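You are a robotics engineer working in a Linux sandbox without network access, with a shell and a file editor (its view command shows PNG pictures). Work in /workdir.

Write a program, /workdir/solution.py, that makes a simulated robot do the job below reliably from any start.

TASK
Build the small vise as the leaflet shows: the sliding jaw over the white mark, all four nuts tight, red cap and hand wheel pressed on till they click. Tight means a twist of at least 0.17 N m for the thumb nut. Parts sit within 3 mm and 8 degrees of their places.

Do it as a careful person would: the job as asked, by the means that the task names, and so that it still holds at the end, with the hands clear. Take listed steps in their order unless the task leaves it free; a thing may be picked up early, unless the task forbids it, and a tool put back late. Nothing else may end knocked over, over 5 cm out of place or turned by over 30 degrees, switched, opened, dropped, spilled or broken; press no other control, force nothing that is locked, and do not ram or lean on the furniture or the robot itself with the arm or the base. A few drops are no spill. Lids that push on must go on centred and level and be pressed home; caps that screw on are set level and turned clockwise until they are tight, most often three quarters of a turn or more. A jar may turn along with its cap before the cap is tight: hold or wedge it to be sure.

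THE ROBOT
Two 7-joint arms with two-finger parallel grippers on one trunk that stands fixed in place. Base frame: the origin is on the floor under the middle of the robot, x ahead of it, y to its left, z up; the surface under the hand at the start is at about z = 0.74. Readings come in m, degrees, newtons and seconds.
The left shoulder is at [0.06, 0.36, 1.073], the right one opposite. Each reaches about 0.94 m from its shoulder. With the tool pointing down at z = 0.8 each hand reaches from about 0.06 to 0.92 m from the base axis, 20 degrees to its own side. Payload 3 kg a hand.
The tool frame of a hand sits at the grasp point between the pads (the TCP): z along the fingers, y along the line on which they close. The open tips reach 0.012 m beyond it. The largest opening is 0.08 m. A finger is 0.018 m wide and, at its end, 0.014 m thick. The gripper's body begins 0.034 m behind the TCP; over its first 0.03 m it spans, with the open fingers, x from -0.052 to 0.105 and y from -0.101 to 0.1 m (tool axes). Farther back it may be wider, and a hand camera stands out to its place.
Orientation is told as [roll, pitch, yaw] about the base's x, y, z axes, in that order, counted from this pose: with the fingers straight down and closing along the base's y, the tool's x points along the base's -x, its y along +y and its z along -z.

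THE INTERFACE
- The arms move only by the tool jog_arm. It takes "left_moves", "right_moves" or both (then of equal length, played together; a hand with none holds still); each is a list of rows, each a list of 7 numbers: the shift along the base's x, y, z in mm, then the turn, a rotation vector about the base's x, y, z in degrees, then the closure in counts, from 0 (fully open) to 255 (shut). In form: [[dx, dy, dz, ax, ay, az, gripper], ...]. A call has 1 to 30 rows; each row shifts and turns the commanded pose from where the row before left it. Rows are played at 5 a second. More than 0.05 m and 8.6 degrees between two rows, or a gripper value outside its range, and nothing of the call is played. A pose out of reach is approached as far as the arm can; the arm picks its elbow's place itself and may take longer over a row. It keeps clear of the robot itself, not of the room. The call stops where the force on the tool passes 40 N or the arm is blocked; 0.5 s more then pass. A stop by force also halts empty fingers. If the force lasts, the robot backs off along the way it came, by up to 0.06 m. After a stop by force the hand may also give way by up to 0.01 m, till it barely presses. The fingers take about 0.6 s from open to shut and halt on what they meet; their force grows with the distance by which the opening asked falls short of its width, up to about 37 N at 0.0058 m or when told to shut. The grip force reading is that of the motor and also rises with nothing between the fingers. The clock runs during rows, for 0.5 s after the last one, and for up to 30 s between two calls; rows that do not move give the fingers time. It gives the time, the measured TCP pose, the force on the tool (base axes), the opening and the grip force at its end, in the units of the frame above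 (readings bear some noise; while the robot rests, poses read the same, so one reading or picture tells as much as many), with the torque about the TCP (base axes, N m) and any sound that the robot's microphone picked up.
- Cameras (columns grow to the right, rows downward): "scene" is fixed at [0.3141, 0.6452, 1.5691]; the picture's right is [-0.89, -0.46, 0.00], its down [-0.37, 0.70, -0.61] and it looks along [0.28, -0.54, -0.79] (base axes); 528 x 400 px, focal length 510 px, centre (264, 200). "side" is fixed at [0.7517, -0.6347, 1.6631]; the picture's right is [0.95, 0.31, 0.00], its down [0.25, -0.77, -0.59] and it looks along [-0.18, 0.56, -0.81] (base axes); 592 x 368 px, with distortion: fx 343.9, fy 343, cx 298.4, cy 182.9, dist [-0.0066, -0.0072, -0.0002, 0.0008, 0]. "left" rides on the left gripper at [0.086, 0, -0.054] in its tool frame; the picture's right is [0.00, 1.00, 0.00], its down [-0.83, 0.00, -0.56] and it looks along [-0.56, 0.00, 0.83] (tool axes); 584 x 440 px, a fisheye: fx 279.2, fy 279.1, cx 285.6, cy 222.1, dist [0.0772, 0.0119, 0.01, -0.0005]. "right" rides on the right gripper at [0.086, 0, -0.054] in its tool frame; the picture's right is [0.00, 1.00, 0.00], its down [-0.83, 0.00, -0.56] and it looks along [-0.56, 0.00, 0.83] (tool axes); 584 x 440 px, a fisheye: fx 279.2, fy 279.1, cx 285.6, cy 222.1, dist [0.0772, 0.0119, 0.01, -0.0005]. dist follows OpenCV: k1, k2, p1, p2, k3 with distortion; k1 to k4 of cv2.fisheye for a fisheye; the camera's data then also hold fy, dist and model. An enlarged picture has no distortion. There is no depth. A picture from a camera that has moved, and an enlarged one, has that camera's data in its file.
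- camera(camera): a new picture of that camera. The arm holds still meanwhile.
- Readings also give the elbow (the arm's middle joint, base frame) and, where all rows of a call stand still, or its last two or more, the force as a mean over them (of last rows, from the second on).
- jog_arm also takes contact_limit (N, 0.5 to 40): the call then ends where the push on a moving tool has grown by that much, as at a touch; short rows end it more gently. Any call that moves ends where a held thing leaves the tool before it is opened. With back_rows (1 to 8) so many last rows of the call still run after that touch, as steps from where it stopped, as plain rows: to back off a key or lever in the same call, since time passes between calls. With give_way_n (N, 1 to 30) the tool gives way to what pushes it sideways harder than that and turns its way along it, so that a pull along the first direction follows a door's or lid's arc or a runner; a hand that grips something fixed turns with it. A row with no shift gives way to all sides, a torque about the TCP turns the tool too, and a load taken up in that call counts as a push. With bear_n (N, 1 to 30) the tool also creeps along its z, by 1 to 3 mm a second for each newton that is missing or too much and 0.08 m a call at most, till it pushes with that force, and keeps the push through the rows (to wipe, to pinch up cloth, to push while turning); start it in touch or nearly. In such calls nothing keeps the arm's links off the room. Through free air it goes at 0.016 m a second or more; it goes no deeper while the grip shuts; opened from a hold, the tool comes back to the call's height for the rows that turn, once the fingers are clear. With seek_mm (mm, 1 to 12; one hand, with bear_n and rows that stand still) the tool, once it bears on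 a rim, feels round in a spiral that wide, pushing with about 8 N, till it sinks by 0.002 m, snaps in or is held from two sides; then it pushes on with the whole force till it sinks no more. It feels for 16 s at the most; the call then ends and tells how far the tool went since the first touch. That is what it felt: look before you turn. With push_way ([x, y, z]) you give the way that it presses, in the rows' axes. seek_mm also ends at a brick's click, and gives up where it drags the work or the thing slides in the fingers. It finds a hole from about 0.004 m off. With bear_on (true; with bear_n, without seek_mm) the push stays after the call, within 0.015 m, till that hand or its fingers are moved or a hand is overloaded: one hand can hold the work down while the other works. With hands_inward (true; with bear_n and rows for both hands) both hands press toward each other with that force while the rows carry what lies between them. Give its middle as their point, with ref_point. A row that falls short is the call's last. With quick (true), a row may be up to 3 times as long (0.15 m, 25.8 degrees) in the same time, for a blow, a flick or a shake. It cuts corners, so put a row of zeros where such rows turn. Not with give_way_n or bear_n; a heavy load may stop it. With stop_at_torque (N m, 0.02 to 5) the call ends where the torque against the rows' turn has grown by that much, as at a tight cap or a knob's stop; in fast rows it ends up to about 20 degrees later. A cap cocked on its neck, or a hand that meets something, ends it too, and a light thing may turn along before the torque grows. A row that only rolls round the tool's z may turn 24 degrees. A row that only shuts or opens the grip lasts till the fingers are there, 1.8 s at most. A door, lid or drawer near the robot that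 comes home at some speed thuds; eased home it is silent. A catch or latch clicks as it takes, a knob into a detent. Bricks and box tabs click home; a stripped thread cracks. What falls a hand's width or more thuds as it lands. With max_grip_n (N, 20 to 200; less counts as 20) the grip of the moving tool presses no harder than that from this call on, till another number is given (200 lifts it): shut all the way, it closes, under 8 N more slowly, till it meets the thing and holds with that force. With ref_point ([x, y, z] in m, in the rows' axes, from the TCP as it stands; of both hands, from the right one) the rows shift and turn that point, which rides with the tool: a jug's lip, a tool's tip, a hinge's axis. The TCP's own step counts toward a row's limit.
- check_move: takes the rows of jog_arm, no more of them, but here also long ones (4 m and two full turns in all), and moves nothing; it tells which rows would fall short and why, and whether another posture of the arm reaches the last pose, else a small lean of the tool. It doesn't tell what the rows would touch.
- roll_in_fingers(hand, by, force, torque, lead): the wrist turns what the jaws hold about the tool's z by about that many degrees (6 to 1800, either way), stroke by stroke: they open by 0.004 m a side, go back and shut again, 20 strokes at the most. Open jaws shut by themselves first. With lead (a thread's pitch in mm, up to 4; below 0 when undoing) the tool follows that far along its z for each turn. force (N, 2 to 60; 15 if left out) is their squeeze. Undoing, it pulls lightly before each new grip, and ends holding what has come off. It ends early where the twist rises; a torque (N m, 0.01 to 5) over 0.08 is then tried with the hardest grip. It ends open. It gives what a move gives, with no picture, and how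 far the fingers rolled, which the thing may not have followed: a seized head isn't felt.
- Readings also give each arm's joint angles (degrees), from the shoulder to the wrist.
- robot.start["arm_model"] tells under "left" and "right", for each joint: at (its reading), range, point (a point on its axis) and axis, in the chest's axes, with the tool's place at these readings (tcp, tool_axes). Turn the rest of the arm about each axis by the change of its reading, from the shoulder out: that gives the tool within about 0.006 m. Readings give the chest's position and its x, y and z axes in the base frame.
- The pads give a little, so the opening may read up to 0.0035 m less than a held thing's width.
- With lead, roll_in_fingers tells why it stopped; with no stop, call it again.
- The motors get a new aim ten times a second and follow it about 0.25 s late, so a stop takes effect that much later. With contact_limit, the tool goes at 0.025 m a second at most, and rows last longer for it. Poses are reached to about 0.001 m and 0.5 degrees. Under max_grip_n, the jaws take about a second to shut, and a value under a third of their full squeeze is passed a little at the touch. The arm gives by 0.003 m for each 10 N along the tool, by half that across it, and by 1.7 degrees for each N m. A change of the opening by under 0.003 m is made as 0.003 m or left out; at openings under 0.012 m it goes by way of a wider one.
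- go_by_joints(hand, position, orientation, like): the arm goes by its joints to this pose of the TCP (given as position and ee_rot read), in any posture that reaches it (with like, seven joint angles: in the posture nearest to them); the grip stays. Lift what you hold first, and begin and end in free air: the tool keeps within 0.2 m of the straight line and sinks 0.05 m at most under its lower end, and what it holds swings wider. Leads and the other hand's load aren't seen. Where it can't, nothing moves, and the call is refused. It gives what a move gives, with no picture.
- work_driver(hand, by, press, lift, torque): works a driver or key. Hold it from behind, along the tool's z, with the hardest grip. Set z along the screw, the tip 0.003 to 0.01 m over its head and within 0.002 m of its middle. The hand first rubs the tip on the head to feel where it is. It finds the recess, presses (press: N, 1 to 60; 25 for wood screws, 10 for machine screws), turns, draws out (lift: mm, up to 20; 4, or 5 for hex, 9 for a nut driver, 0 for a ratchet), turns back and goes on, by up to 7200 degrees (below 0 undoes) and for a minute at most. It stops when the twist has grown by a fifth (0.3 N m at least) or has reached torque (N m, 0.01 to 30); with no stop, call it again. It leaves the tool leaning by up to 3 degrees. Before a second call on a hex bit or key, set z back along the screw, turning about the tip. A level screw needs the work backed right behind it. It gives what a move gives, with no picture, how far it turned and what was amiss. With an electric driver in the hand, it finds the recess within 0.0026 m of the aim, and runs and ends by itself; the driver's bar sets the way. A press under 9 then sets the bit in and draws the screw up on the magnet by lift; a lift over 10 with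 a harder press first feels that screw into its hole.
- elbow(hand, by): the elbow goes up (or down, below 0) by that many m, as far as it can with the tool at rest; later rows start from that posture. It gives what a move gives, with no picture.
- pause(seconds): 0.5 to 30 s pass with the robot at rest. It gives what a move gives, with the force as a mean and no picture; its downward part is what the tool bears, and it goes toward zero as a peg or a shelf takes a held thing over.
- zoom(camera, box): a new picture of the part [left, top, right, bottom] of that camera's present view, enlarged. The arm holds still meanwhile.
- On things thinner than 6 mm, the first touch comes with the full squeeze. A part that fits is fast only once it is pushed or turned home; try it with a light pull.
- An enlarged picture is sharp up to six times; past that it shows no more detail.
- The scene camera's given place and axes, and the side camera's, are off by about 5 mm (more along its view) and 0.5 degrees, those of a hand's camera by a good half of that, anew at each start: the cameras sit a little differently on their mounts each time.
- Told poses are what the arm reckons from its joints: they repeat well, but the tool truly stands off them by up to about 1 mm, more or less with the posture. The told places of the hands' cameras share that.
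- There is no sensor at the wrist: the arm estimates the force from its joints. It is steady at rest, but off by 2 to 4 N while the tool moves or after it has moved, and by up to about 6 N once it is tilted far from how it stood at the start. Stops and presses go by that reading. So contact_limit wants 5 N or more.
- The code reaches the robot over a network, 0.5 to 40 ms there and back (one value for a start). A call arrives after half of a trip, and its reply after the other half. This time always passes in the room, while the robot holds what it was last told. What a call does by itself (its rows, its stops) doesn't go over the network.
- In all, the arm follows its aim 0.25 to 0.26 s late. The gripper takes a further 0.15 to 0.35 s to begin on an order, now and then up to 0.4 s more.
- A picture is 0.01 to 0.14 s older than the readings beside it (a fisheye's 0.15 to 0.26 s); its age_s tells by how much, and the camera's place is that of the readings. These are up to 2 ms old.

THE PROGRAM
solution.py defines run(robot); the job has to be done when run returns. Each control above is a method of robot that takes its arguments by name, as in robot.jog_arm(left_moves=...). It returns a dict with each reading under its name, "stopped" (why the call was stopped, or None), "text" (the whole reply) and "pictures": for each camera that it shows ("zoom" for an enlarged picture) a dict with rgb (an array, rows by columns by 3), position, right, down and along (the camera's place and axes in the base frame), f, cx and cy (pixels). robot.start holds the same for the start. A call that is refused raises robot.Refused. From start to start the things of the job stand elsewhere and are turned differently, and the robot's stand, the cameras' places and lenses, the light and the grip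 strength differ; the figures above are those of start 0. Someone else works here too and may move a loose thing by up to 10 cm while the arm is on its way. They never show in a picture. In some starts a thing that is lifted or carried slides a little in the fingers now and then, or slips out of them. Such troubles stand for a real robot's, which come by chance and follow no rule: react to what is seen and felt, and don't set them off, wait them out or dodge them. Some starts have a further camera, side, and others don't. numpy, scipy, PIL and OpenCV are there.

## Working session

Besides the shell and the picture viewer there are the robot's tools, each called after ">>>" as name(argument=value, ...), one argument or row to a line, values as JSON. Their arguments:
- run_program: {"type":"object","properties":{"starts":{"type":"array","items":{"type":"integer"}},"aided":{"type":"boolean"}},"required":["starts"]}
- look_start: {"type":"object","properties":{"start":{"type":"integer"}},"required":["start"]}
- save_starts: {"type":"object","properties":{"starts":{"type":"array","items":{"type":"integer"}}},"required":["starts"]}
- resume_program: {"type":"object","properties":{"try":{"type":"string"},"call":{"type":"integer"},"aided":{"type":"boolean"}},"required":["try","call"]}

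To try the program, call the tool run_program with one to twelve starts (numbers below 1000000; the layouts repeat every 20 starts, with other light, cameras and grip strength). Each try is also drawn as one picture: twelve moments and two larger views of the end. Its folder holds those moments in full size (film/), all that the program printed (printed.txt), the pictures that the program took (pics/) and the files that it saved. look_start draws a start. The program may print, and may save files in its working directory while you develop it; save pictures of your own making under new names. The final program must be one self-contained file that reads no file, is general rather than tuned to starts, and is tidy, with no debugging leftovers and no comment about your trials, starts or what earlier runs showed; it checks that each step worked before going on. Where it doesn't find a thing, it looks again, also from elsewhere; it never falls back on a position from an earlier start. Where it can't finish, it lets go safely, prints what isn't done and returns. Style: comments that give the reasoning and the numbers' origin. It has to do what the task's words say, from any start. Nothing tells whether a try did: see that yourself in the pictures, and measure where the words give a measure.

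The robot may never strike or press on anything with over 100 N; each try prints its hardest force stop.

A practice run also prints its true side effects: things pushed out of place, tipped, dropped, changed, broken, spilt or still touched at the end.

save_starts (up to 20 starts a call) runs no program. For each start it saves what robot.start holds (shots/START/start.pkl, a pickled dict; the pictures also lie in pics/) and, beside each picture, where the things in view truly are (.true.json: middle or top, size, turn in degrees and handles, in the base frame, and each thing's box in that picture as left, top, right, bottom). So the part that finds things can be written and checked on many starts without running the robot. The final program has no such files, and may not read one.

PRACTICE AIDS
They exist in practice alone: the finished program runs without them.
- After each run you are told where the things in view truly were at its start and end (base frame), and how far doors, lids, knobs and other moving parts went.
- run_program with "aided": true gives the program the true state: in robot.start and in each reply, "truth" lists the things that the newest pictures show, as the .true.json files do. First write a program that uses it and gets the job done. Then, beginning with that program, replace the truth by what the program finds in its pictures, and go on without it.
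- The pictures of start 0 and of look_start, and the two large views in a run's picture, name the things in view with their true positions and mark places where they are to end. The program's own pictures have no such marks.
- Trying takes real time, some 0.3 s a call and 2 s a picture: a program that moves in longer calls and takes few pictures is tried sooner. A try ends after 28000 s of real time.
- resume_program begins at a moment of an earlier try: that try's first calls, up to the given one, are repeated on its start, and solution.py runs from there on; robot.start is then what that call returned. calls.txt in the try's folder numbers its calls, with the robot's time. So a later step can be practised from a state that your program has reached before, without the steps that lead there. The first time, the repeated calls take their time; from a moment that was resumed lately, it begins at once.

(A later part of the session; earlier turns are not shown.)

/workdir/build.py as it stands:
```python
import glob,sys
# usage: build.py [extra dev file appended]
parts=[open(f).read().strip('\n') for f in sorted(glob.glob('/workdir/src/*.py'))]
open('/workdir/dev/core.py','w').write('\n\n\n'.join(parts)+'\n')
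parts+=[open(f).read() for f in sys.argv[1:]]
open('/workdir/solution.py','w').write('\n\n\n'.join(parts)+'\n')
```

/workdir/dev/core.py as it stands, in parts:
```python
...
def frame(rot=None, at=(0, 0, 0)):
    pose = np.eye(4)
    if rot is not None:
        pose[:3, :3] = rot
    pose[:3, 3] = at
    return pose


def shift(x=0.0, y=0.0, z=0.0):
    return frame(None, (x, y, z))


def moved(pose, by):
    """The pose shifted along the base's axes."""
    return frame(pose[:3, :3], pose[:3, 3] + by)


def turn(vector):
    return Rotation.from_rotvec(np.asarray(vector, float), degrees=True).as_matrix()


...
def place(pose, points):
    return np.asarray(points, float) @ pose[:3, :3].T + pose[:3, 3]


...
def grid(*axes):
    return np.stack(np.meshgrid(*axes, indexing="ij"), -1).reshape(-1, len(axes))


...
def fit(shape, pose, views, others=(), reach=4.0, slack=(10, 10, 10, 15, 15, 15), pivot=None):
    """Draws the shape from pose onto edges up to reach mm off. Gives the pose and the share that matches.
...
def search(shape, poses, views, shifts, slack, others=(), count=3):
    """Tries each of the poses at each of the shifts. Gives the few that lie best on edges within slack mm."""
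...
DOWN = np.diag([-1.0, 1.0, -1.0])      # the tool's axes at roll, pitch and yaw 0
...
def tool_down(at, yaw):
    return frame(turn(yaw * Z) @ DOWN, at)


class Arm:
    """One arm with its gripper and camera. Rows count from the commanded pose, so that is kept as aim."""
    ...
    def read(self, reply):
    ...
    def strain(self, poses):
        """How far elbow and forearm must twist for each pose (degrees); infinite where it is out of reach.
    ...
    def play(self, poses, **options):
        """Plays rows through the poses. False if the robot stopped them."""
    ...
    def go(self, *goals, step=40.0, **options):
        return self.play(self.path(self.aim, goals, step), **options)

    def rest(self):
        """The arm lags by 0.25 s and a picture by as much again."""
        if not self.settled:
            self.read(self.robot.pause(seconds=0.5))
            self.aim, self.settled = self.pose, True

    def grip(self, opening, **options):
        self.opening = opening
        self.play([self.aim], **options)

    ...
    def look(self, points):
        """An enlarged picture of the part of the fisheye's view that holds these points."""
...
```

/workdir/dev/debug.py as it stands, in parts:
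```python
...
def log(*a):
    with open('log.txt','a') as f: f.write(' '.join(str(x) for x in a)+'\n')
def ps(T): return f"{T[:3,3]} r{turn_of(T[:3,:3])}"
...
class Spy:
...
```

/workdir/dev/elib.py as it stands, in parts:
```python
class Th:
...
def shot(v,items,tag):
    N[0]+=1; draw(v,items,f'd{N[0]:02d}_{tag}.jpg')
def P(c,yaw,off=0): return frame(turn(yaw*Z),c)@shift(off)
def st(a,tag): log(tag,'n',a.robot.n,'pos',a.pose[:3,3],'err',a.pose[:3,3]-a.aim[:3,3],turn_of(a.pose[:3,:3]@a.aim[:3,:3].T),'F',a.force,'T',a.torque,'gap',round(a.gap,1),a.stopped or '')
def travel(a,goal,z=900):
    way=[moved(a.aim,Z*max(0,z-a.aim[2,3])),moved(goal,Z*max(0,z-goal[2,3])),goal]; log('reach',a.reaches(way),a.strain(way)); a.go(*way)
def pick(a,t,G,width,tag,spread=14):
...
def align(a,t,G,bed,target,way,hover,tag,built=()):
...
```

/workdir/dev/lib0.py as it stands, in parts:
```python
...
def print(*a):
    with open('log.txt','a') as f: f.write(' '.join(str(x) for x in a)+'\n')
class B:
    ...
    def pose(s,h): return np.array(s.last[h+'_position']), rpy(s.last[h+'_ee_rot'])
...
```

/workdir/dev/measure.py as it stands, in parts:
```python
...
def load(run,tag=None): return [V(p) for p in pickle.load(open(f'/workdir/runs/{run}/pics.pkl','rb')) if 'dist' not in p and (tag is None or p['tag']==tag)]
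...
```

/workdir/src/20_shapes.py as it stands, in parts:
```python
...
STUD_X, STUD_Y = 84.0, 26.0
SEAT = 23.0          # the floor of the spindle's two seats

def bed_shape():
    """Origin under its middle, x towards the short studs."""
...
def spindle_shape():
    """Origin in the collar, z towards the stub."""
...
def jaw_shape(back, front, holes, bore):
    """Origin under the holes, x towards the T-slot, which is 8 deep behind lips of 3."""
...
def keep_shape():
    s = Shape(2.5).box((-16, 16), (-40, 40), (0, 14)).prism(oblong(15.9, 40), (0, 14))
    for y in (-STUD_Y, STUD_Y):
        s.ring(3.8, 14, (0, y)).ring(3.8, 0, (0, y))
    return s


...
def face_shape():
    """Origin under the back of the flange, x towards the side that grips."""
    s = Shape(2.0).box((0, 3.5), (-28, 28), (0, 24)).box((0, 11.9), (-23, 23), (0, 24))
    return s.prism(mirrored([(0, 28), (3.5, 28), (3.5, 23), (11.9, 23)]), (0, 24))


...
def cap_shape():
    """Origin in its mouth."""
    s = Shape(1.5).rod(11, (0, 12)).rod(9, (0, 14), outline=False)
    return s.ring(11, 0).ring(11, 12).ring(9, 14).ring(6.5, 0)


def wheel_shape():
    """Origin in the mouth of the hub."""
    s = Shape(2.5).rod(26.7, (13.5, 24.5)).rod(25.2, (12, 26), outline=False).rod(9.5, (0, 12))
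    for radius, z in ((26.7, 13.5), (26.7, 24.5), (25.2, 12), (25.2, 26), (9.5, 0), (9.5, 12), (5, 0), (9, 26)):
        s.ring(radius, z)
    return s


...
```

```bash
cd /workdir; cat src/30_vision.py src/40_arm.py
```

```text
# ---------------------------------------------------------------------------------------------
# Seeing: a shape's edges are projected into pictures and drawn onto the edges that show there.
# ---------------------------------------------------------------------------------------------

BINS = 8             # directions in which edges are told apart while searching


def sample(image, uv, how=cv2.INTER_LINEAR):
    """The image's values at pixel places of any shape; zero outside."""
    flat = np.float32(uv).reshape(-1, 2)
    flat = np.r_[flat, np.zeros((-len(flat) % 512 or 512, 2), np.float32)].reshape(-1, 512, 2)
    values = cv2.remap(image, flat, None, how).reshape(-1, *image.shape[2:])
    return values[:uv.size // 2].reshape(*uv.shape[:-1], *image.shape[2:])


class View:
    """An enlarged (so undistorted) picture from a camera at pose, on a hand at tool with fingers gap apart."""

    def __init__(self, picture, pose, tool, gap, grey):
        self.rgb, self.f, self.grey = picture["rgb"], picture["f"], grey
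        self.centre = np.array([picture["cx"], picture["cy"]]) - 0.5    # told from the pixels' corners
        self.pose, self.eye, self.tool, self.gap = pose, pose[:3, 3], tool, gap

    def project(self, points):
        local = unplace(self.pose, points)
        return local[..., :2] / np.maximum(local[..., 2:], 1) * self.f + self.centre

    def scale(self, point):
        """Pixels per mm at that point."""
        return self.f / max(unplace(self.pose, point)[2], 30)

    @cached_property
    def free(self):
        """Where the picture shows something other than the camera's own hand."""
        mask = np.zeros(self.rgb.shape[:2], np.uint8)
        mask[3:-3, 3:-3] = 1
        for low, high in hand_shape(round(self.gap), False).boxes if self.tool is not None else ():
            corners = grid(*np.c_[low - 0.5, high + 0.5])
            cv2.fillConvexPoly(mask, cv2.convexHull(np.int32(self.project(place(self.tool, corners)))), 0)
        return mask

    def shows(self, points, others=()):
        """Which points are in the picture and not behind the hand or one of the other things."""
        shown = sample(self.free, self.project(points), cv2.INTER_NEAREST) > 0
        if shown.any():
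            middle = points[shown].mean(0)
            spread = norm(points[shown] - middle, axis=1).max()
            for thing in others:
                if norm(np.cross(thing.middle - middle, unit(self.eye - middle))) < spread + thing.shape.radius:
                    shown &= ~thing.shape.hides(unplace(thing.pose, points), unplace(thing.pose, self.eye), -1.0)
        return shown

    @cached_property
    def tensor(self):
        """Products of the colour gradients, in units of the faintest edge that counts."""
        smooth = cv2.GaussianBlur(np.float32(self.rgb), (0, 0), 0.9)
        dx, dy = cv2.Sobel(smooth, -1, 1, 0) / 8, cv2.Sobel(smooth, -1, 0, 1) / 8
        tensor = np.dstack([(dx * dx).mean(2), (dx * dy).mean(2), (dy * dy).mean(2)])
        grain = np.sqrt(np.percentile(tensor[..., 0] + tensor[..., 2], 30))
        return tensor / (0.6 + 1.6 * grain) ** 2

    @staticmethod
    def _across(tensor, nx, ny):
        """The strength of edges with that normal; edges that run another way count as none."""
        across = tensor[..., 0] * nx ** 2 + 2 * tensor[..., 1] * nx * ny + tensor[..., 2] * ny ** 2
        return np.sqrt(np.maximum(across, 0)), across > 0.85 * (tensor[..., 0] + tensor[..., 2])

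    def nearest_edges(self, uv, normals, reach):
        """For each place, how far along its normal the likeliest edge lies, and how clear it is (0 to 1)."""
        steps = np.arange(-int(reach) - 2, int(reach) + 3)
        tensor = sample(self.tensor, uv[:, None] + normals[:, None] * steps[:, None], cv2.INTER_CUBIC)
        strength, parallel = self._across(tensor, normals[:, :1], normals[:, 1:])
        before, here, after = strength[:, :-2], strength[:, 1:-1], strength[:, 2:]
        peaks = (here > before) & (here >= after) & (here > 1) & parallel[:, 1:-1]
        offsets = steps[1:-1] + peaks * 0.5 * (before - after) / np.minimum(before - 2 * here + after, -1e-6)
        odds = peaks * np.sqrt(np.minimum(here, 12)) * np.exp(-0.5 * (offsets / (0.6 * reach)) ** 2)
        best = np.arange(len(uv)), odds.argmax(1)
        return offsets[best], (odds[best] > 0.05) * np.clip(here[best] / 3, 0, 1)

    def edge_maps(self, slack):
        """For each of the BINS normals, how near (within slack pixels) a clear edge is."""
        slack = int(np.clip(round(slack), 1, 14))
        maps = self.__dict__.setdefault("maps", {})
        if slack not in maps:
            disc = cv2.getStructuringElement(cv2.MORPH_ELLIPSE, (slack | 1, slack | 1))
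            layers = []
            for a in np.arange(BINS) * np.pi / BINS:
                strength, parallel = self._across(self.tensor, np.float32(np.cos(a)), np.float32(np.sin(a)))
                layer = cv2.dilate(np.clip((strength - 1) / 4, 0, 1) * parallel * self.free, disc)
                layers.append(np.uint8(255 * cv2.GaussianBlur(layer, (0, 0), 0.4 * slack)))
            if len(maps) > 1:
                maps.clear()
            maps[slack] = np.array(layers)
        return maps[slack]

    def outline(self, shape, pose, others=()):
        """The shape's edges that show: points in its own frame, and their normals in the picture."""
        points, tangents = shape.edges(unplace(pose, self.eye))
        shown = self.shows(place(pose, points), others)
        points, tangents = points[shown], tangents[shown]
        along = unit(self.project(place(pose, points + 0.1 * tangents)) - self.project(place(pose, points)))
        return points, along[:, ::-1] * (-1, 1)


def fit(shape, pose, views, others=(), reach=4.0, slack=(10, 10, 10, 15, 15, 15), pivot=None):
    """Draws the shape from pose onto edges up to reach mm off. Gives the pose and the share that matches.

    slack is how far it is expected to shift and turn along and about the axes of pivot. Each of several
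    views may also be shifted a little, since their places are only known to about 0.2 degrees."""
    pivot = frame(None, place(pose, shape.middle)) if pivot is None else pivot
    inner = inv(pivot) @ pose
    spread = np.r_[slack, np.repeat([view.f * (0.003 if len(views) > 1 else 1e-6) for view in views], 2)]
    state = np.zeros(len(spread))

    def posed(x):
        return pivot @ frame(turn(x[3:6]), x[:3]) @ inner

    def matches(share):
        """For every edge point: how its pixel moves with the state, its miss, its clarity, the reach."""
        now = posed(state)
        nudged = [posed(state + 0.01 * step) for step in np.eye(len(state))[:6]]
        for k, view in enumerate(views):
            points, normals = view.outline(shape, now, others)
            pixels = max(1.5, share * reach * view.scale(pivot[:3, 3]))
            uv = view.project(place(now, points))
            slopes = np.zeros((len(points), len(state)))
            slopes[:, :6] = np.array([np.sum((view.project(place(p, points)) - uv) * normals, 1) for p in nudged]).T / 0.01
            slopes[:, 6 + 2 * k:8 + 2 * k] = normals
            misses, clear = view.nearest_edges(uv + state[6 + 2 * k:8 + 2 * k], normals, pixels)
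            yield slopes, misses, clear, np.full(len(points), pixels)

    for share in (1, 0.7, 0.45, 0.3, 0.18, 0.1, 0):
        slopes, misses, clear, pixels = (np.concatenate(column) for column in zip(*matches(share)))
        step = np.zeros(len(state))
        for tolerance in (0.8, 0.4, 0.25):                   # reweighted, so that stray edges drop out
            weights = clear / (1 + ((misses - slopes @ step) / (tolerance * pixels)) ** 2) / (1 + 0.6 * pixels) ** 2
            step = np.linalg.solve(slopes.T @ (slopes * weights[:, None]) + np.diag(spread ** -2.0),
                                   slopes.T @ (weights * misses) - state / spread ** 2)
        state += step
    _, misses, clear, _ = (np.concatenate(column) for column in zip(*matches(0)))
    return posed(state), float(np.sum(clear * np.exp(-0.5 * (misses / 0.9) ** 2)) / (len(misses) + 8))


def search(shape, poses, views, shifts, slack, others=(), count=3):
    """Tries each of the poses at each of the shifts. Gives the few that lie best on edges within slack mm."""
    middle = place(poses[0], shape.middle)
    scores, totals = np.zeros((len(poses), len(shifts))), np.full(len(poses), 10.0)
    for view in views:
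        maps = view.edge_maps(slack * view.scale(middle))
        size = np.array(maps.shape[:0:-1])
        moves = np.int32(np.round(view.project(middle + shifts) - view.project(middle)))
        for k, pose in enumerate(poses):
            points, normals = view.outline(shape, pose, others)
            every = len(points) // 70 + 1
            uv, normals = np.int32(np.round(view.project(place(pose, points[::every])))), normals[::every]
            bins = np.int32(np.round(np.arctan2(normals[:, 1], normals[:, 0]) / np.pi * BINS)) % BINS
            u, v = (np.clip(uv[:, i, None] + moves[:, i], 0, size[i] - 1) for i in (0, 1))
            scores[k] += every * maps[bins[:, None], v, u].sum(0) / 255
            totals[k] += every * len(uv)
    scores /= totals[:, None]
    best = []
    for flat in np.argsort(-scores, axis=None)[:3000]:
        pose = moved(poses[flat // len(shifts)], shifts[flat % len(shifts)])
        if all(np.abs(place(pose, shape.corners) - place(other, shape.corners)).max() > 2.5 * slack for other in best):
            best.append(pose)
            if len(best) == count:
                break
    return best
# ---------------------------------------------------------------------------------------------
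# The arms.
# ---------------------------------------------------------------------------------------------

DOWN = np.diag([-1.0, 1.0, -1.0])      # the tool's axes at roll, pitch and yaw 0
CAMERA = frame(turn(-34.17 * Y) @ turn(90 * Z), (86, 0, -54))     # in the tool frame, as the task tells it
OPEN = 80.0


def tool_down(at, yaw):
    return frame(turn(yaw * Z) @ DOWN, at)


class Arm:
    """One arm with its gripper and camera. Rows count from the commanded pose, so that is kept as aim."""

    def __init__(self, robot, side):
        self.robot, self.side, self.sign = robot, side, 1 if side == "left" else -1
        self.chain = {name: np.array(value, float) for name, value in robot.start["arm_model"][side].items()}
        self.chest = frame(np.array(robot.start["chest axes"]).T, 1000 * np.array(robot.start["chest position"]))
        self.shoulder = place(self.chest, 1000 * self.chain["point"][0])
        self.lens = robot.start["pictures"][side]
        self.camera, self.grey = CAMERA, np.ones(3)
        self.read(robot.start)
        self.aim, self.opening, self.settled = self.pose, self.gap, True

    def read(self, reply):
        def value(name):
            return np.array(reply[f"{self.side}_{name}"], float)

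        rot = Rotation.from_euler("xyz", value("ee_rot"), degrees=True).as_matrix() @ DOWN
        self.pose = frame(rot, 1000 * value("position"))
        self.gap, self.force, self.torque = 1000 * float(value("finger_gap")), value("wrist_force"), value("wrist_torque")
        self.text = reply.get("text", "")
        self.stopped = reply.get("stopped") or "out of reach" in self.text

    # --- poses and paths ---

    def _split(self, pose):
        """A pose as place, lean, yaw and the last joint's angle, which follows the yaw from the arm's plane."""
        lean = swing(-Z, pose[:3, 2])
        plane = heading(pose[:3, 3] - self.shoulder)
        wrist = wrap(self.sign * (heading((lean.T @ pose[:3, :3] @ DOWN)[:, 0]) - plane) + 45) - 45
        return np.r_[pose[:3, 3], turn_of(lean), plane + self.sign * wrist], wrist

    def strain(self, poses):
        """How far elbow and forearm must twist for each pose (degrees); infinite where it is out of reach.

        Damped least squares on the robot's own arm model, with every joint 4 degrees short of its ends."""
        chain, goals = self.chain, inv(self.chest) @ np.array(poses)
        low, high = (chain["range"] + (4, -4)).T
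        wrists = np.array([self._split(pose)[1] for pose in poses])
        joints = np.array([[-self.sign * heading(pose[:3, 3] - self.shoulder), 10, 0, 125, 0, 50, wrist]
                           for pose, wrist in zip(poses, wrists)]).clip(low, high)
        loose = np.ones_like(joints)
        for _ in range(24):
            rot, at, axes, points = np.tile(np.eye(3), (len(goals), 1, 1)), np.zeros((len(goals), 3)), [], []
            for k in range(7):
                axes.append(rot @ unit(chain["axis"][k]))
                points.append(rot @ chain["point"][k] + at)
                step = turn(axes[k] * (joints[:, k:k + 1] - chain["at"][k]))
                rot, at = step @ rot, np.einsum("nij,nj->ni", step, at - points[k]) + points[k]
            tcp = rot @ chain["tcp"] + at
            miss = np.c_[3 * (goals[:, :3, 3] / 1000 - tcp),            # 1 m counts as 3 radians
                         np.radians(turn_of(goals[:, :3, :3] @ chain["tool_axes"] @ rot.transpose(0, 2, 1)))]
            slopes = np.stack([np.c_[3 * np.cross(a, tcp - p), a] for a, p in zip(axes, points)], 2) * loose[:, None]
            pull = np.linalg.solve(slopes @ slopes.transpose(0, 2, 1) + 0.002 * np.eye(6), miss[..., None])
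            wanted = joints + np.degrees(slopes.transpose(0, 2, 1) @ pull)[..., 0].clip(-20, 20)
            joints = wanted.clip(low, high)
            loose = np.where(wanted == joints, 1, 0.1)
        reached = (norm(miss, axis=1) < 0.004) & (np.abs(wrists + 45) < 158)
        return np.where(reached, np.abs(joints[:, 2]) + 0.3 * np.abs(joints[:, 4]), np.inf)

    def path(self, start, goals, step=40.0):
        """Poses for rows from start through the goals. The hand turns the way that its last joint allows."""
        poses = []
        for goal in goals:
            a, b = self._split(start)[0], self._split(goal)[0]
            turning = norm(b[3:6] - a[3:6]) + abs(b[6] - a[6])
            count = int(np.ceil(max(norm(b[:3] - a[:3]) / step, turning / min(8.3, step), 1e-6)))
            for s in a + np.arange(1, count + 1)[:, None] / count * (b - a):
                poses.append(frame(turn(s[3:6]) @ turn(s[6] * Z) @ DOWN, s[:3]))
            start = goal
        return poses

    def _rows(self, poses):
        grip = float(np.clip(255 * (1 - self.opening / OPEN), 0, 255))
        return [[*(b[:3, 3] - a[:3, 3]).tolist(), *turn_of(b[:3, :3] @ a[:3, :3].T).tolist(), grip]
                for a, b in zip([self.aim] + poses, poses)]

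    def reaches(self, goals):
        """Asks the robot whether it can follow the whole way."""
        poses = self.path(self.aim, goals, 100)
        poses = poses[::-(len(poses) // 30 + 1)][::-1]
        try:
            return "would fall short" not in self.robot.check_move(**{f"{self.side}_moves": self._rows(poses)})["text"]
        except self.robot.Refused:
            return False

    # --- moving ---

    def play(self, poses, **options):
        """Plays rows through the poses. False if the robot stopped them."""
        for k in range(0, len(poses), 30):
            self.read(self.robot.jog_arm(**{f"{self.side}_moves": self._rows(poses[k:k + 30])}, **options))
            self.settled = False
            self.aim = poses[k:k + 30][-1]
            if self.stopped or "bear_n" in options:
                self.aim = self.pose
            if self.stopped:
                return False
        return True

    def go(self, *goals, step=40.0, **options):
        return self.play(self.path(self.aim, goals, step), **options)

    def rest(self):
        """The arm lags by 0.25 s and a picture by as much again."""
        if not self.settled:
            self.read(self.robot.pause(seconds=0.5))
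            self.aim, self.settled = self.pose, True

    def grip(self, opening, **options):
        self.opening = opening
        self.play([self.aim], **options)

    # --- looking ---

    def look(self, points):
        """An enlarged picture of the part of the fisheye's view that holds these points."""
        self.rest()
        local = unplace(self.pose @ self.camera, points)
        theta = np.arccos(unit(local)[:, 2:])
        bent = theta * np.polyval([*self.lens["dist"][::-1], 1], theta ** 2)
        size = np.array(self.lens["rgb"].shape[1::-1])
        uv = np.clip(unit(local[:, :2]) * bent * self.lens["f"] + (self.lens["cx"], self.lens["cy"]), 0, size)
        half = np.maximum(np.ptp(uv, axis=0) / 2, size[0] / 12)       # it is sharp up to six times
        middle = np.clip((uv.min(0) + uv.max(0)) / 2, half, size - half)
        reply = self.robot.zoom(camera=self.side, box=[int(v) for v in np.r_[middle - half, middle + half]])
        return View(reply["pictures"]["zoom"], self.pose @ self.camera, self.pose, self.gap, self.grey)

    def calibrate(self):
        """Finds how the camera truly sits (some mm and 0.3 degrees off) from where it sees the fingers."""
        lines = finger_edges(self.gap)
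        view = self.look(place(self.pose, grid((-15, 15), (-50, 50), (-20, 15))))
        view.tool = None
        shifts = grid(*[np.arange(-9, 10, 1.5)] * 3)
        fits = [fit(lines, pose, [view], reach=2, slack=(4, 4, 4, 0.5, 0.5, 0.5), pivot=view.pose)
                for pose in search(lines, [self.pose], [view], shifts, 1.5, count=5)]
        pose, share = max(fits, key=lambda found: found[1])
        self.camera = inv(pose) @ view.pose
        return share
```

```bash
cd /workdir; cat dev/debug.py dev/elib.py dev/e4.py; tail -5 runs/014_start11/calls.txt; ls runs/014_start11; cat runs/014_start11/log.txt | tail -40
```

```text
# ---- debug layer (never part of the final file) ----
import pickle as _pk, time as _tm
np.set_printoptions(precision=2,suppress=True,linewidth=200)
def log(*a):
    with open('log.txt','a') as f: f.write(' '.join(str(x) for x in a)+'\n')
def ps(T): return f"{T[:3,3]} r{turn_of(T[:3,:3])}"
def draw(view,items,name):
    im=view.rgb[:,:,::-1].copy()
    for (shape,pose,others),col in zip(items,[(0,0,255),(0,255,0),(255,0,255),(0,255,255)]*9):
        P,_=view.outline(shape,pose,others)
        for u in view.project(place(pose,P)): cv2.circle(im,(int(u[0]*16),int(u[1]*16)),14,col,-1,cv2.LINE_AA,4)
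    cv2.imwrite(name,im)
class Spy:
    def __init__(s,r):
        s.r=r; s.start=dict(r.start)
        if 'left' not in (s.start.get('pictures') or {}) or 'arm_model' not in s.start:
            o=_pk.load(open('/workdir/shots/0/start.pkl','rb')); s.start['pictures']=o['pictures']; s.start.setdefault('arm_model',o['arm_model'])
        s.t0=_tm.time(); s.Refused=r.Refused; s.n=0; s.truth=r.start.get('truth'); s.time=0
    def __getattr__(s,k):
        f=getattr(s.r,k)
        def call(**a):
            s.n+=1; rep=f(**a); s.time=rep.get('time',s.time)
            if rep.get('truth'): s.truth=rep['truth']
            odd=[l for l in rep.get('text','').split('\n') if not l.startswith(('time','left_','right_','chest','stops so far','left joints allow','right joints allow','every row')) and 'wrist_force' not in l[:40]]
            if odd and k!='zoom': log('   #',s.n,k,' | '.join(odd)[:400],rep.get('left_joint angles') if 'short' in str(odd) else '',rep.get('right_joint angles') if 'short' in str(odd) else '')
            return rep
        return call
class Th:
    def __init__(s,shape,pose): s.shape=shape; s.pose=pose
    middle=property(lambda s: place(s.pose,s.shape.middle))
N=[0]
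def shot(v,items,tag):
    N[0]+=1; draw(v,items,f'd{N[0]:02d}_{tag}.jpg')
def P(c,yaw,off=0): return frame(turn(yaw*Z),c)@shift(off)
def st(a,tag): log(tag,'n',a.robot.n,'pos',a.pose[:3,3],'err',a.pose[:3,3]-a.aim[:3,3],turn_of(a.pose[:3,:3]@a.aim[:3,:3].T),'F',a.force,'T',a.torque,'gap',round(a.gap,1),a.stopped or '')
def travel(a,goal,z=900):
    way=[moved(a.aim,Z*max(0,z-a.aim[2,3])),moved(goal,Z*max(0,z-goal[2,3])),goal]; log('reach',a.reaches(way),a.strain(way)); a.go(*way)
def pick(a,t,G,width,tag,spread=14):
    a.opening=min(80,width+spread)
    travel(a,t.pose@G@shift(z=-55))
    v=a.look(place(t.pose,t.shape.middle+(t.shape.corners-t.shape.middle)*1.1)+np.sign(place(t.pose,t.shape.corners)-t.middle)*8)
    f=[fit(t.shape,p,[v],reach=2.5,slack=(5,5,1.5,1,1,8)) for p in search(t.shape,[t.pose],[v],grid(np.arange(-6,7,1.5),np.arange(-6,7,1.5),[0]),2)]
    pose,sc=max(f,key=lambda x:x[1]); log(tag,'seen',ps(inv(t.pose)@pose),round(sc,2)); t.pose=pose; shot(v,[(t.shape,t.pose,())],tag+'_pick')
    a.go(t.pose@G@shift(z=-25)); a.go(t.pose@G,step=8); a.rest(); st(a,'at grasp')
    a.grip(0); a.rest(); st(a,'gripped')
    a.go(a.aim@shift(z=-35),step=10); a.rest(); st(a,'lifted')
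def align(a,t,G,bed,target,way,hover,tag,built=()):
    goal=bed.pose@target@G
    w=bed.pose[:3,:3]@way
    pts=np.r_[place(a.aim@inv(G),t.shape.corners),place(bed.pose@target,t.shape.corners),place(bed.pose@target,t.shape.middle+grid((-45,45),(-45,45),[0]))]
    v=a.look(pts); t.pose=a.pose@inv(G)
    bp,s1=fit(bed.shape,bed.pose,[v],[t,*built],reach=3,slack=(4,4,1,.3,.3,2))
    tp,s2=fit(t.shape,t.pose,[v],[],reach=3,slack=(3,.6,3,1.5,6,1.5),pivot=a.pose)
    log(tag,'bed moved',ps(inv(bed.pose)@bp),round(s1,2),'in hand',ps(inv(a.pose)@tp@G),round(s2,2),'rel',ps(inv(bp@target)@tp))
    bed.pose=bp; t.pose=tp; shot(v,[(bed.shape,bp,[t,*built]),(t.shape,tp,())],tag+'_align')
    return inv(tp)@a.pose
def put(a,t,G,bed,target,clear,tag,built,width,spread=6):
    travel(a,moved(bed.pose@target@G,Z*(clear+12)))
    G=align(a,t,G,bed,target,-Z,clear,tag,built)
    a.go(moved(bed.pose@target@G,Z*(clear+2)),step=4); a.rest(); st(a,'near')
    G=align(a,t,G,bed,target,-Z,clear,tag,built)
    goal=bed.pose@target@G
    a.go(moved(a.aim,np.r_[(goal[:3,3]-a.pose[:3,3])[:2],-1]),step=1); a.rest(); st(a,'nudged'); log('  off',a.pose[:3,3]-goal[:3,3])
    a.go(moved(a.aim,Z*(goal[2,3]-8-a.aim[2,3])),step=2,contact_limit=12); a.rest(); st(a,'down'); log('  off',a.pose[:3,3]-goal[:3,3])
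    if a.pose[2,3]-goal[2,3]>8:
        align(a,t,G,bed,target,-Z,clear,tag,built)
        a.play([a.aim]*5,bear_n=12,seek_mm=3); st(a,'seek'); log('  off',a.pose[:3,3]-goal[:3,3])
        a.go(moved(a.aim,Z*(goal[2,3]-8-a.aim[2,3])),step=2,contact_limit=12); a.rest(); st(a,'down'); log('  off',a.pose[:3,3]-goal[:3,3])
    a.grip(width+spread); a.rest(); st(a,'open')
    a.go(moved(a.aim,Z*15),step=3); st(a,'up'); a.go(moved(a.aim,Z*30))
    t.pose=bed.pose@target
    a.grip(70)
    v=a.look(np.r_[place(t.pose,t.shape.corners),place(t.pose,t.shape.middle+grid((-50,50),(-50,50),[0]))])
    bp,s1=fit(bed.shape,bed.pose,[v],[t,*built],reach=3,slack=(4,4,1,.3,.3,2))
    f=[fit(t.shape,p,[v],[bed,*built],reach=2,slack=(4,4,4,2,2,2)) for p in search(t.shape,[t.pose],[v],grid([-1.5,0,1.5],[-1.5,0,1.5],np.arange(-9,10,1.)),1.5,[bed,*built])]
    tp,s2=max(f,key=lambda x:x[1])
    log(tag,'placed',ps(inv(bp@target)@tp),round(s1,2),round(s2,2)); shot(v,[(bed.shape,bp,[t,*built]),(t.shape,tp,[bed,*built])],tag+'_done'); bed.pose=bp; t.pose=tp
def roll(r,a,**k):
    rep=r.roll_in_fingers(hand=a.side,**k); a.read(rep); a.aim=a.pose; a.opening=a.gap; a.settled=False; st(a,'rolled '+str(k))
def best(a,t,c,tp):
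    sc=[a.strain([t.pose@G,t.pose@G@shift(z=-55),tp@G]).max()+w for w,G in c]; log('strain',np.array(sc)); return c[int(np.argmin(sc))][1]
def run(robot):
    r=Spy(robot); L,R=Arm(r,'left'),Arm(r,'right'); S=_pk.load(open('/workdir/runs/013_start11/state.pkl','rb')); L.camera=S['L']; R.camera=S['R']
    bed=Th(bed_shape(),moved(S['bed'],(-2,-.5,0))); sp=Th(spindle_shape(),bed.pose@frame(np.c_[Y,Z,X],(83.6,0,35.2)))
    fixed=Th(jaw_shape(-16,26,(-26,26),3.6),bed.pose@shift(-84,0,42)); keep=Th(keep_shape(),bed.pose@shift(84,0,42)); built=[sp,keep,fixed]
    R.go(moved(R.aim,-35*Z),step=10)
    for tq in (.25,.35,.5,.8): roll(r,R,by=180,force=15,torque=tq,lead=1.0)
    R.go(moved(R.aim,100*Z)); R.go(tool_down((420,-520,1100),0)); log('real',_tm.time()-r.t0,r.time)
    sad=Th(saddle_shape(),P((633.5,287,740),-26)); T=shift(24,0,15.7)
    G=best(L,sad,[(0,frame(turn(y*Z)@DOWN,(0,0,56))) for y in (0,180)],bed.pose@T)
    pick(L,sad,G,12,'saddle',20); put(L,sad,G,bed,T,26,'saddle',built,12,12); built.append(sad)
    sl=Th(jaw_shape(-22,28,(0,),6.5),P((364.5,300,756),90)); T=frame(turn(180*Z),(24,0,42))
    G=best(L,sl,[(abs(p),frame(turn(y*Z)@DOWN,(-1,0,24))@frame(turn(p*Y))) for y in (90,-90) for p in (0,10,20)],bed.pose@T)
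    pick(L,sl,G,42,'slide',10); put(L,sl,G,bed,T,40,'slide',built,42,10); built.append(sl)
    L.go(moved(L.aim,Z*100)); L.go(tool_down((420,520,1100),0)); log('real',_tm.time()-r.t0,r.time)
    _pk.dump(dict(bed=bed.pose,L=L.camera,R=R.camera),open('state.pkl','wb'))
    a=R; t=Th(cap_shape(),P((313,-216,740),0)); target=frame(turn(25*Z),(24,0,72)); clear=10
    G=best(R,t,[(abs(p),frame(turn(y*Z)@DOWN,(0,0,14))@frame(turn(p*Y))) for y in (0,) for p in (0,10,20)],bed.pose@target)
    pick(a,t,G,22,'cap',16)
    travel(a,moved(bed.pose@target@G,Z*(clear+12)))
    G=align(a,t,G,bed,target,-Z,clear,'cap',built)
    a.go(moved(bed.pose@target@G,Z*(clear+2)),step=4); a.rest(); st(a,'near')
    G=align(a,t,G,bed,target,-Z,clear,'cap',built); goal=bed.pose@target@G
    a.go(moved(a.aim,np.r_[(goal[:3,3]-a.pose[:3,3])[:2],-1]),step=1); a.rest(); log('  off',a.pose[:3,3]-goal[:3,3])
    for k in range(11):
        a.play([moved(a.aim,-Z),moved(a.aim,-2*Z)]); a.read(r.pause(seconds=.5)); st(a,'press'); log('  off',a.pose[:3,3]-goal[:3,3])
        if a.force[2]>30: break
    a.go(moved(a.aim,6*Z),step=2); a.grip(40); a.go(moved(a.aim,Z*35)); t.pose=bed.pose@target
    v=a.look(place(t.pose,grid((-40,40),(-40,40),[0]))); shot(v,[(t.shape,t.pose,built)],'capdone')
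    R.go(moved(R.aim,100*Z)); R.go(tool_down((420,-520,1100),0)); log('real',_tm.time()-r.t0,r.time)
308 794.9 s jog_arm
309 795.9 s pause
310 795.9 s zoom
311 797.0 s jog_arm
312 800.5 s jog_arm
calls.txt
d01_saddle_pick.jpg
d02_saddle_align.jpg
d03_saddle_align.jpg
d04_saddle_done.jpg
d05_slide_pick.jpg
d06_slide_align.jpg
d07_slide_align.jpg
d08_slide_done.jpg
d09_cap_pick.jpg
d10_cap_align.jpg
d11_cap_align.jpg
d12_capdone.jpg
film
film.png
log.txt
pics
printed.txt
solution.py
state.pkl
  off [0.08 0.4  0.52]
open n 60 pos [525.3  31.  806.9] err [0. 0. 0.] [0. 0. 0.] F [ 0.7 -0.1 -0.2] T [-0.11  0.06 -0.13] gap 52.2 
up n 61 pos [525.   30.2 821.5] err [-0.3 -0.8 -0.4] [ 0. -0.  0.] F [2.2 0.4 0.3] T [-0.17  0.29 -0.25] gap 52.2 
slide placed [-0.   -0.43  0.36] r[-0.09 -0.23  0.21] 0.75 0.69
real 201.27254796028137 748.5
strain [  inf 22.9  28.42]
reach True [0.   2.17 4.83]
cap seen [-0.23  0.05  0.84] r[ 0.07 -0.45 -0.  ] 0.84
at grasp n 74 pos [ 313.3 -216.   754.5] err [0. 0. 0.] [0. 0. 0.] F [-1.2  1.9  1.9] T [-0.15 -0.06  0.18] gap 38.3 
gripped n 76 pos [ 313.3 -215.9  754.5] err [0. 0. 0.] [0. 0. 0.] F [-1.2  1.8  2. ] T [-0.13 -0.05  0.17] gap 20.6 
lifted n 78 pos [ 319.1 -215.8  789.1] err [0. 0. 0.] [0. 0. 0.] F [-1.8 -1.3  0.6] T [ 0.18 -0.01 -0.09] gap 20.6 
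reach True [2.23 2.65 3.07]
cap bed moved [-0.73  0.1  -0.01] r[0.01 0.   0.03] 0.67 in hand [ 0.12 -0.05  0.03] r[-0.06 -0.7  -0.01] 0.6 rel [ 0.53 -1.17 21.71] r[ 0.13 -0.79 -0.11]
near n 84 pos [523.9  32.4 838.6] err [0. 0. 0.] [0. 0. 0.] F [-1.5 -0.6  0.2] T [ 0.05 -0.17  0.12] gap 20.6 
cap bed moved [ 0.1  -0.11 -0.03] r[-0.02 -0.07 -0.21] 0.65 in hand [-0.04  0.02  0.06] r[0.04 0.06 0.01] 0.69 rel [-0.03  0.21 12.15] r[-0.26 -0.08  0.18]
  off [-0.18  0.3  11.05]
press n 89 pos [523.8  32.3 836.3] err [ 0.  -0.1  0.8] [0. 0. 0.] F [-0.8 -0.2  0.4] T [ 0.01 -0.13  0.04] gap 20.6 
  off [-0.18  0.2   9.85]
press n 91 pos [524.8  32.5 834.7] err [1.  0.1 1.2] [ 0.1  -0.2  -0.02] F [1.2 0.9 3.2] T [-0.02 -0.15  0.09] gap 20.6 
  off [0.82 0.4  8.25]
press n 93 pos [524.5  32.7 833.5] err [0.7 0.3 2. ] [ 0.  -0.2 -0.1] F [0.4 1.1 1.5] T [0.12 0.   0.03] gap 20.6 
  off [0.52 0.6  7.05]
press n 95 pos [523.8  32.7 830. ] err [0.  0.3 0.5] [ 0.  -0.1 -0. ] F [ 0.7 -0.4  1.1] T [ 0.03 -0.06  0.08] gap 20.6 
  off [-0.18  0.6   3.55]
press n 97 pos [524.   32.6 828.2] err [0.2 0.2 0.7] [ 0.  -0.1 -0. ] F [-0.5 -1.4  2.4] T [ 0.13 -0.12  0.06] gap 20.6 
  off [0.02 0.5  1.75]
press n 99 pos [524.3  32.5 827.9] err [0.5 0.1 2.4] [ 0.1  -0.2  -0.02] F [-0.1 -1.   6. ] T [-0.03 -0.17  0.  ] gap 20.6 
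  off [0.32 0.4  1.45]
press n 101 pos [525.1  32.3 827.7] err [ 1.3 -0.1  4.2] [ 0.1  -0.2  -0.02] F [-0.7 -1.2 10.3] T [-0.15 -0.22 -0.02] gap 20.6 
  off [1.12 0.2  1.25]
press n 103 pos [525.5  32.7 827.6] err [1.7 0.3 6.1] [ 0.1  -0.3  -0.02] F [-2.7 -2.7 14.7] T [-0.17 -0.2  -0.04] gap 20.6 
  off [1.52 0.6  1.15]
   # 105 pause heard: snap  
press n 105 pos [525.5  32.2 826.9] err [ 1.7 -0.2  7.4] [ 0.2  -0.3  -0.04] F [-1.8 -3.5 16.8] T [ 0.01  0.04 -0.16] gap 20.6 
  off [1.52 0.1  0.45]
press n 107 pos [525.4  32.2 826.9] err [ 1.6 -0.2  9.4] [ 0.1  -0.4  -0.12] F [-1.6 -5.8 21. ] T [-0.05  0.08 -0.17] gap 20.6 
  off [1.42 0.1  0.45]
press n 109 pos [525.5  32.2 826.8] err [ 1.7 -0.2 11.3] [ 0.  -0.4 -0.1] F [-3.1 -7.2 25.3] T [-0.11  0.08 -0.17] gap 20.6 
  off [1.52 0.1  0.35]
real 264.3296151161194 800.5
```

```bash
cd /workdir; cat dev/e3.py; cat tab.py; python - <<'E'
import json
d=json.load(open('shots/11/pics/000_scene.true.json'))
for t in d['things']: print(t)
E
ls pics | head -80
```

```text
def run(robot):
    r=Spy(robot); L,R=Arm(r,'left'),Arm(r,'right'); S=_pk.load(open('/workdir/runs/011_start11/state.pkl','rb')); L.camera=S['L']; R.camera=S['R']
    bed=Th(bed_shape(),S['bed']); sp=Th(spindle_shape(),bed.pose@frame(np.c_[Y,Z,X],(83.6,0,35.2)))
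    fixed=Th(jaw_shape(-16,26,(-26,26),3.6),P((345,414,756),6)); keep=Th(keep_shape(),bed.pose@shift(84,0,42))
    c=[frame(turn(y*Z)@DOWN,(1,0,24))@frame(turn(p*Y)) for y in (90,-90) for p in (0,10,20,30,-10,-20)]
    for G in c: log(L.strain([fixed.pose@G,fixed.pose@G@shift(z=-55),moved(fixed.pose@G@shift(z=-55),50*Z),bed.pose@shift(-84,0,42)@G]))
    G=min(c,key=lambda G:L.strain([fixed.pose@G,fixed.pose@G@shift(z=-55),moved(fixed.pose@G@shift(z=-55),50*Z),bed.pose@shift(-84,0,42)@G]).max())
    L.go(tool_down((450,400,1000),0))
    pick(L,fixed,G,34,'fixed',16)
    put(L,fixed,G,bed,shift(-84,0,42),37,'fixed',[sp,keep],34,10)
    L.go(moved(L.aim,Z*100)); L.go(tool_down((420,520,1100),0))
    _pk.dump(dict(bed=bed.pose,L=L.camera,R=R.camera),open('state.pkl','wb'))
    built=[sp,keep,fixed]
    a=R
    for c,x,y,tip,base in (((508,-197,756),-84,26,79,72),((441,-237,756),84,26,63,56)):
        t=Th(nut_shape(),P(c,0)); G=frame(DOWN,(0,0,15))
        pick(a,t,G,24,'nut',16)
        target=frame(turn(25*Z),(x,y,base)); clear=tip-base
        travel(a,moved(bed.pose@target@G,Z*(clear+12)))
        G=align(a,t,G,bed,target,-Z,clear,'nut',built)
        a.go(moved(bed.pose@target@G,Z*(clear+2)),step=4); a.rest(); st(a,'near')
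        G=align(a,t,G,bed,target,-Z,clear,'nut',built); goal=bed.pose@target@G
        a.go(moved(a.aim,np.r_[(goal[:3,3]-a.pose[:3,3])[:2],-1]),step=1); a.rest(); log('  off',a.pose[:3,3]-goal[:3,3])
        a.go(moved(a.aim,Z*(goal[2,3]-3-a.aim[2,3])),step=1,contact_limit=6); a.rest(); st(a,'down'); log('  off',a.pose[:3,3]-goal[:3,3])
        align(a,t,G,bed,target,-Z,clear,'nut',built)
        if x<0:
            for k in range(2):
                a.play([a.aim@frame(turn(15*i*Z)) for i in range(1,7)],bear_n=5); a.rest(); st(a,'turned'); log('  off',a.pose[:3,3]-goal[:3,3])
        for k in range(3):
            rep=r.roll_in_fingers(hand='right',by=1080,force=15,torque=0.25,lead=1.0); a.read(rep); a.aim=a.pose; a.opening=a.gap; a.settled=False; st(a,'rolled'); log('  off',a.pose[:3,3]-goal[:3,3],r.time,[x for x in r.truth if x['name']=='thumb nut'][:4])
            if 'twist' in a.text or 'tight' in a.text: break
        a.grip(40); a.go(moved(a.aim,Z*35)); t.pose=bed.pose@target
        v=a.look(place(t.pose,grid((-40,40),(-40,40),[0]))); shot(v,[(t.shape,t.pose,built)],'nutdone')
import pickle, json, glob, numpy as np, cv2
allt={}
for s in range(20):
    th={}
    for f in glob.glob(f'shots/{s}/pics/*.true.json'):
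        for t in json.load(open(f))['things']:
            th[(t['name'],tuple(t['centre']))]=t
    allt[s]=list(th.values())
names=sorted({t['name'] for s in allt for t in allt[s]})
for n in names:
    print(n)
    for s in allt:
        L=[t for t in allt[s] if t['name']==n]
        print('  ',s,' | '.join(f"{t['centre']} y{t['yaw']:.0f} t{t['tilt']} {t['foot_top_z'] if len(L)<3 else ''}" for t in L), L[0]['size'] if L else '')
{'name': 'blue vise bed', 'centre': [0.505, 0.042, 0.779], 'size': [0.2, 0.084, 0.079], 'yaw': -25.0, 'tilt': 0, 'foot_top_z': [0.74, 0.819], 'box': [231, 187, 330, 248]}
{'name': 'vise spindle', 'centre': [0.534, 0.309, 0.77], 'size': [0.02, 0.02, 0.21], 'yaw': -180.0, 'tilt': 90, 'foot_top_z': [0.76, 0.78], 'box': [260, 139, 280, 180]}
{'name': 'bronze saddle', 'centre': [0.633, 0.287, 0.773], 'size': [0.026, 0.043, 0.066], 'yaw': -26.0, 'tilt': 0, 'foot_top_z': [0.74, 0.806], 'box': [300, 146, 314, 173]}
{'name': 'fixed jaw', 'centre': [0.349, 0.415, 0.771], 'size': [0.042, 0.08, 0.03], 'yaw': 6.0, 'tilt': 0, 'foot_top_z': [0.756, 0.786], 'box': [186, 134, 207, 157]}
{'name': 'sliding jaw', 'centre': [0.364, 0.301, 0.771], 'size': [0.05, 0.08, 0.03], 'yaw': -90.0, 'tilt': 0, 'foot_top_z': [0.756, 0.786], 'box': [189, 154, 222, 177]}
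{'name': 'spindle keep', 'centre': [0.363, 0.201, 0.763], 'size': [0.032, 0.08, 0.014], 'yaw': 162.0, 'tilt': 0, 'foot_top_z': [0.756, 0.77], 'box': [198, 177, 219, 201]}
{'name': 'copper jaw face', 'centre': [0.387, 0.348, 0.768], 'size': [0.012, 0.056, 0.024], 'yaw': -96.0, 'tilt': 0, 'foot_top_z': [0.756, 0.78], 'box': [202, 151, 223, 160]}
{'name': 'copper jaw face', 'centre': [0.414, 0.409, 0.768], 'size': [0.012, 0.056, 0.024], 'yaw': 62.0, 'tilt': 0, 'foot_top_z': [0.756, 0.78], 'box': [210, 140, 229, 151]}
{'name': 'thumb nut', 'centre': [0.508, -0.197, 0.763], 'size': [0.025, 0.024, 0.015], 'yaw': 32.0, 'tilt': 0, 'foot_top_z': [0.756, 0.771], 'box': [306, 294, 321, 308]}
{'name': 'thumb nut', 'centre': [0.441, -0.237, 0.763], 'size': [0.025, 0.024, 0.015], 'yaw': 168.0, 'tilt': 0, 'foot_top_z': [0.756, 0.771], 'box': [274, 317, 289, 333]}
{'name': 'thumb nut', 'centre': [0.375, -0.29, 0.763], 'size': [0.025, 0.024, 0.015], 'yaw': 109.0, 'tilt': 0, 'foot_top_z': [0.756, 0.771], 'box': [238, 350, 255, 367]}
{'name': 'thumb nut', 'centre': [0.484, -0.291, 0.763], 'size': [0.025, 0.024, 0.015], 'yaw': 11.0, 'tilt': 0, 'foot_top_z': [0.756, 0.771], 'box': [308, 339, 324, 356]}
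{'name': 'retaining cap', 'centre': [0.313, -0.216, 0.747], 'size': [0.022, 0.022, 0.014], 'yaw': 14.0, 'tilt': 0, 'foot_top_z': [0.74, 0.754], 'box': [196, 327, 210, 342]}
{'name': 'hand wheel', 'centre': [0.579, -0.303, 0.774], 'size': [0.054, 0.054, 0.026], 'yaw': -90.0, 'tilt': 90, 'foot_top_z': [0.747, 0.801], 'box': [359, 329, 395, 355]}
{'name': 'fittings board', 'centre': [0.511, -0.244, 0.748], 'size': [0.17, 0.25, 0.016], 'yaw': -104.0, 'tilt': 0, 'foot_top_z': [0.74, 0.756], 'box': [245, 287, 406, 378]}
{'name': 'jaw board', 'centre': [0.434, 0.308, 0.754], 'size': [0.23, 0.25, 0.029], 'yaw': -90.0, 'tilt': 0, 'foot_top_z': [0.74, 0.769], 'box': [182, 142, 289, 201]}
a.png
b.png
c.png
f1.png
f2.png
f3.png
f4.png
f5.png
m.png
m0.png
m1.png
```

```bash
cd /workdir; sed -i 's/^SEAT = 23.0 /SEAT = 29.2 /' src/20_shapes.py; cat > dev/e5.py <<'E'
def best(a,t,c,tp):
    sc=[a.strain([t.pose@G,t.pose@G@shift(z=-55),tp@G]).max()+w for w,G in c]; log('strain',np.array(sc)); return c[int(np.argmin(sc))][1]
def run(robot):
    r=Spy(robot); L,R=Arm(r,'left'),Arm(r,'right'); S=_pk.load(open('/workdir/runs/014_start11/state.pkl','rb')); L.camera=S['L']; R.camera=S['R']
    bed=Th(bed_shape(),S['bed']); sp=Th(spindle_shape(),bed.pose@frame(np.c_[Y,Z,X],(83.6,0,35.2)))
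    fixed=Th(jaw_shape(-16,26,(-26,26),3.6),bed.pose@shift(-84,0,42)); keep=Th(keep_shape(),bed.pose@shift(84,0,42))
    sl=Th(jaw_shape(-22,28,(0,),6.5),bed.pose@frame(turn(180*Z),(24,0,42))); cap=Th(cap_shape(),bed.pose@shift(24,0,72))
    built=[sp,keep,fixed,sl,cap]
    a=L
    for c,yaw,jaw,slot,offs in (((387,348,756),-96,fixed,18.7,(0,)),((414,409,756),62,sl,20.7,(-21,21))):
        t=Th(face_shape(),P(c,yaw,-6)); rel=shift(slot,0,6)
        G=best(L,t,[(abs(p),frame(turn(y*Z)@DOWN,(6,o,27))@frame(turn(p*Y))) for y in (90,-90) for p in (0,) for o in offs],jaw.pose@rel)
        pick(L,t,G,12,'face',14)
        travel(a,moved(jaw.pose@rel@G,Z*(24+20)))
        for k in range(2):
            v=a.look(np.r_[place(a.aim@inv(G),t.shape.corners),place(jaw.pose,jaw.shape.corners)]); t.pose=a.pose@inv(G)
            others=[b for b in built if b is not jaw]+[bed,t]
            jp,s1=fit(jaw.shape,jaw.pose,[v],others,reach=3,slack=(3,3,.5,.3,.3,3))
            tp,s2=fit(t.shape,t.pose,[v],[],reach=3,slack=(3,.6,3,1.5,6,1.5),pivot=a.pose)
            log('jaw moved',ps(inv(jaw.pose)@jp),round(s1,2),'in hand',ps(inv(a.pose)@tp@G),round(s2,2),'rel',ps(inv(jp@rel)@tp))
            jaw.pose=jp; t.pose=tp; shot(v,[(jaw.shape,jp,others),(t.shape,tp,())],'face_align'); G=inv(tp)@a.pose; goal=jaw.pose@rel@G
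            if k==0: a.go(moved(goal,Z*26.5),step=4); a.rest(); st(a,'near')
        a.go(moved(a.aim,np.r_[(goal[:3,3]-a.pose[:3,3])[:2],-1]),step=1); a.rest(); st(a,'nudged'); log('  off',a.pose[:3,3]-goal[:3,3])
        a.go(moved(a.aim,Z*(goal[2,3]+10.5-a.aim[2,3])),step=2,contact_limit=8); a.rest(); st(a,'down'); log('  off',a.pose[:3,3]-goal[:3,3])
        if a.pose[2,3]-goal[2,3]>18:
            a.play([a.aim]*5,bear_n=8,seek_mm=3); st(a,'seek'); log('  off',a.pose[:3,3]-goal[:3,3])
        a.grip(20); a.rest(); st(a,'open'); a.go(moved(a.aim,Z*15),step=3); a.go(moved(a.aim,Z*20)); a.grip(70)
        t.pose=jaw.pose@rel
        v=a.look(place(jaw.pose,jaw.shape.corners*1.2))
        f=[fit(t.shape,p,[v],[bed,*built],reach=2,slack=(2,2,4,4,2,2)) for p in search(t.shape,[t.pose],[v],grid([-1,0,1],[-1,0,1],np.arange(-2,14,1.)),1.5,[bed,*built])]
        tp,s2=max(f,key=lambda x:x[1]); log('placed',ps(inv(t.pose)@tp),round(s2,2),[x for x in r.truth if 'face' in x['name']]); shot(v,[(t.shape,tp,[bed,*built])],'face_done'); built.append(t)
    L.go(moved(L.aim,Z*100)); L.go(tool_down((420,520,1100),0)); log('real',_tm.time()-r.t0,r.time)
    a=R; h=np.array([np.cos(np.radians(-104)),np.sin(np.radians(-104)),0])
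    t=Th(wheel_shape(),frame(np.c_[np.cross(Z,h),Z,h],(579,-303,774))@shift(z=-13)); target=frame(np.c_[Y,Z,X],(112,0,35.2))
    G=frame(np.c_[Z,np.cross(-Y,Z),-Y],(0,0,19)); log(R.strain([t.pose@G,bed.pose@target@G]),t.pose@G)
    pick(a,t,G,54,'wheel',18)
    pre=bed.pose@shift(30)@target@G
    travel(a,moved(pre,Z*50)); a.go(pre,step=10)
    G=align(a,t,G,bed,target,-X,20,'wheel',built)
    a.go(bed.pose@shift(22)@target@G,step=4); a.rest(); st(a,'near')
    G=align(a,t,G,bed,target,-X,20,'wheel',built); goal=bed.pose@target@G; bx=bed.pose[:3,0]
    def off(): return (a.pose[:3,3]-goal[:3,3])@bed.pose[:3,:3]
    o=off(); a.go(moved(a.aim,bed.pose[:3,:3]@np.r_[-1,-o[1:]]),step=1); a.rest(); log('  off',off())
    for k in range(19):
        a.play([moved(a.aim,-bx),moved(a.aim,-2*bx)]); a.read(r.pause(seconds=.5)); log('  off',off(),'F',a.force@bed.pose[:3,:3],a.torque,a.gap)
        if abs(a.force@bx)>30 or off()[0]<-6: break
    a.go(moved(a.aim,4*bx),step=2); a.grip(75); a.go(moved(a.aim,Z*60)); t.pose=bed.pose@target
    v=a.look(place(t.pose,grid((-50,50),(-50,50),(-60,30)))); 
    bp,s1=fit(bed.shape,bed.pose,[v],[t,*built],reach=6,slack=(6,4,1,.3,.3,2)); tp,s2=fit(t.shape,bp@target,[v],[bed,*built],reach=4,slack=(1,1,5,1,1,1))
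    log('bed',ps(inv(bed.pose)@bp),s1,'wheel',ps(inv(bp)@tp),s2,[x for x in r.truth if 'wheel' in x['name'] or 'bed' in x['name']])
    shot(v,[(t.shape,tp,built),(bed.shape,bp,[t,*built])],'wheeldone')
    R.go(moved(R.aim,100*Z)); R.go(tool_down((420,-520,1100),0)); log('real',_tm.time()-r.t0,r.time)
E
python build.py dev/debug.py dev/elib.py dev/e5.py
```

```text
(no output)
```

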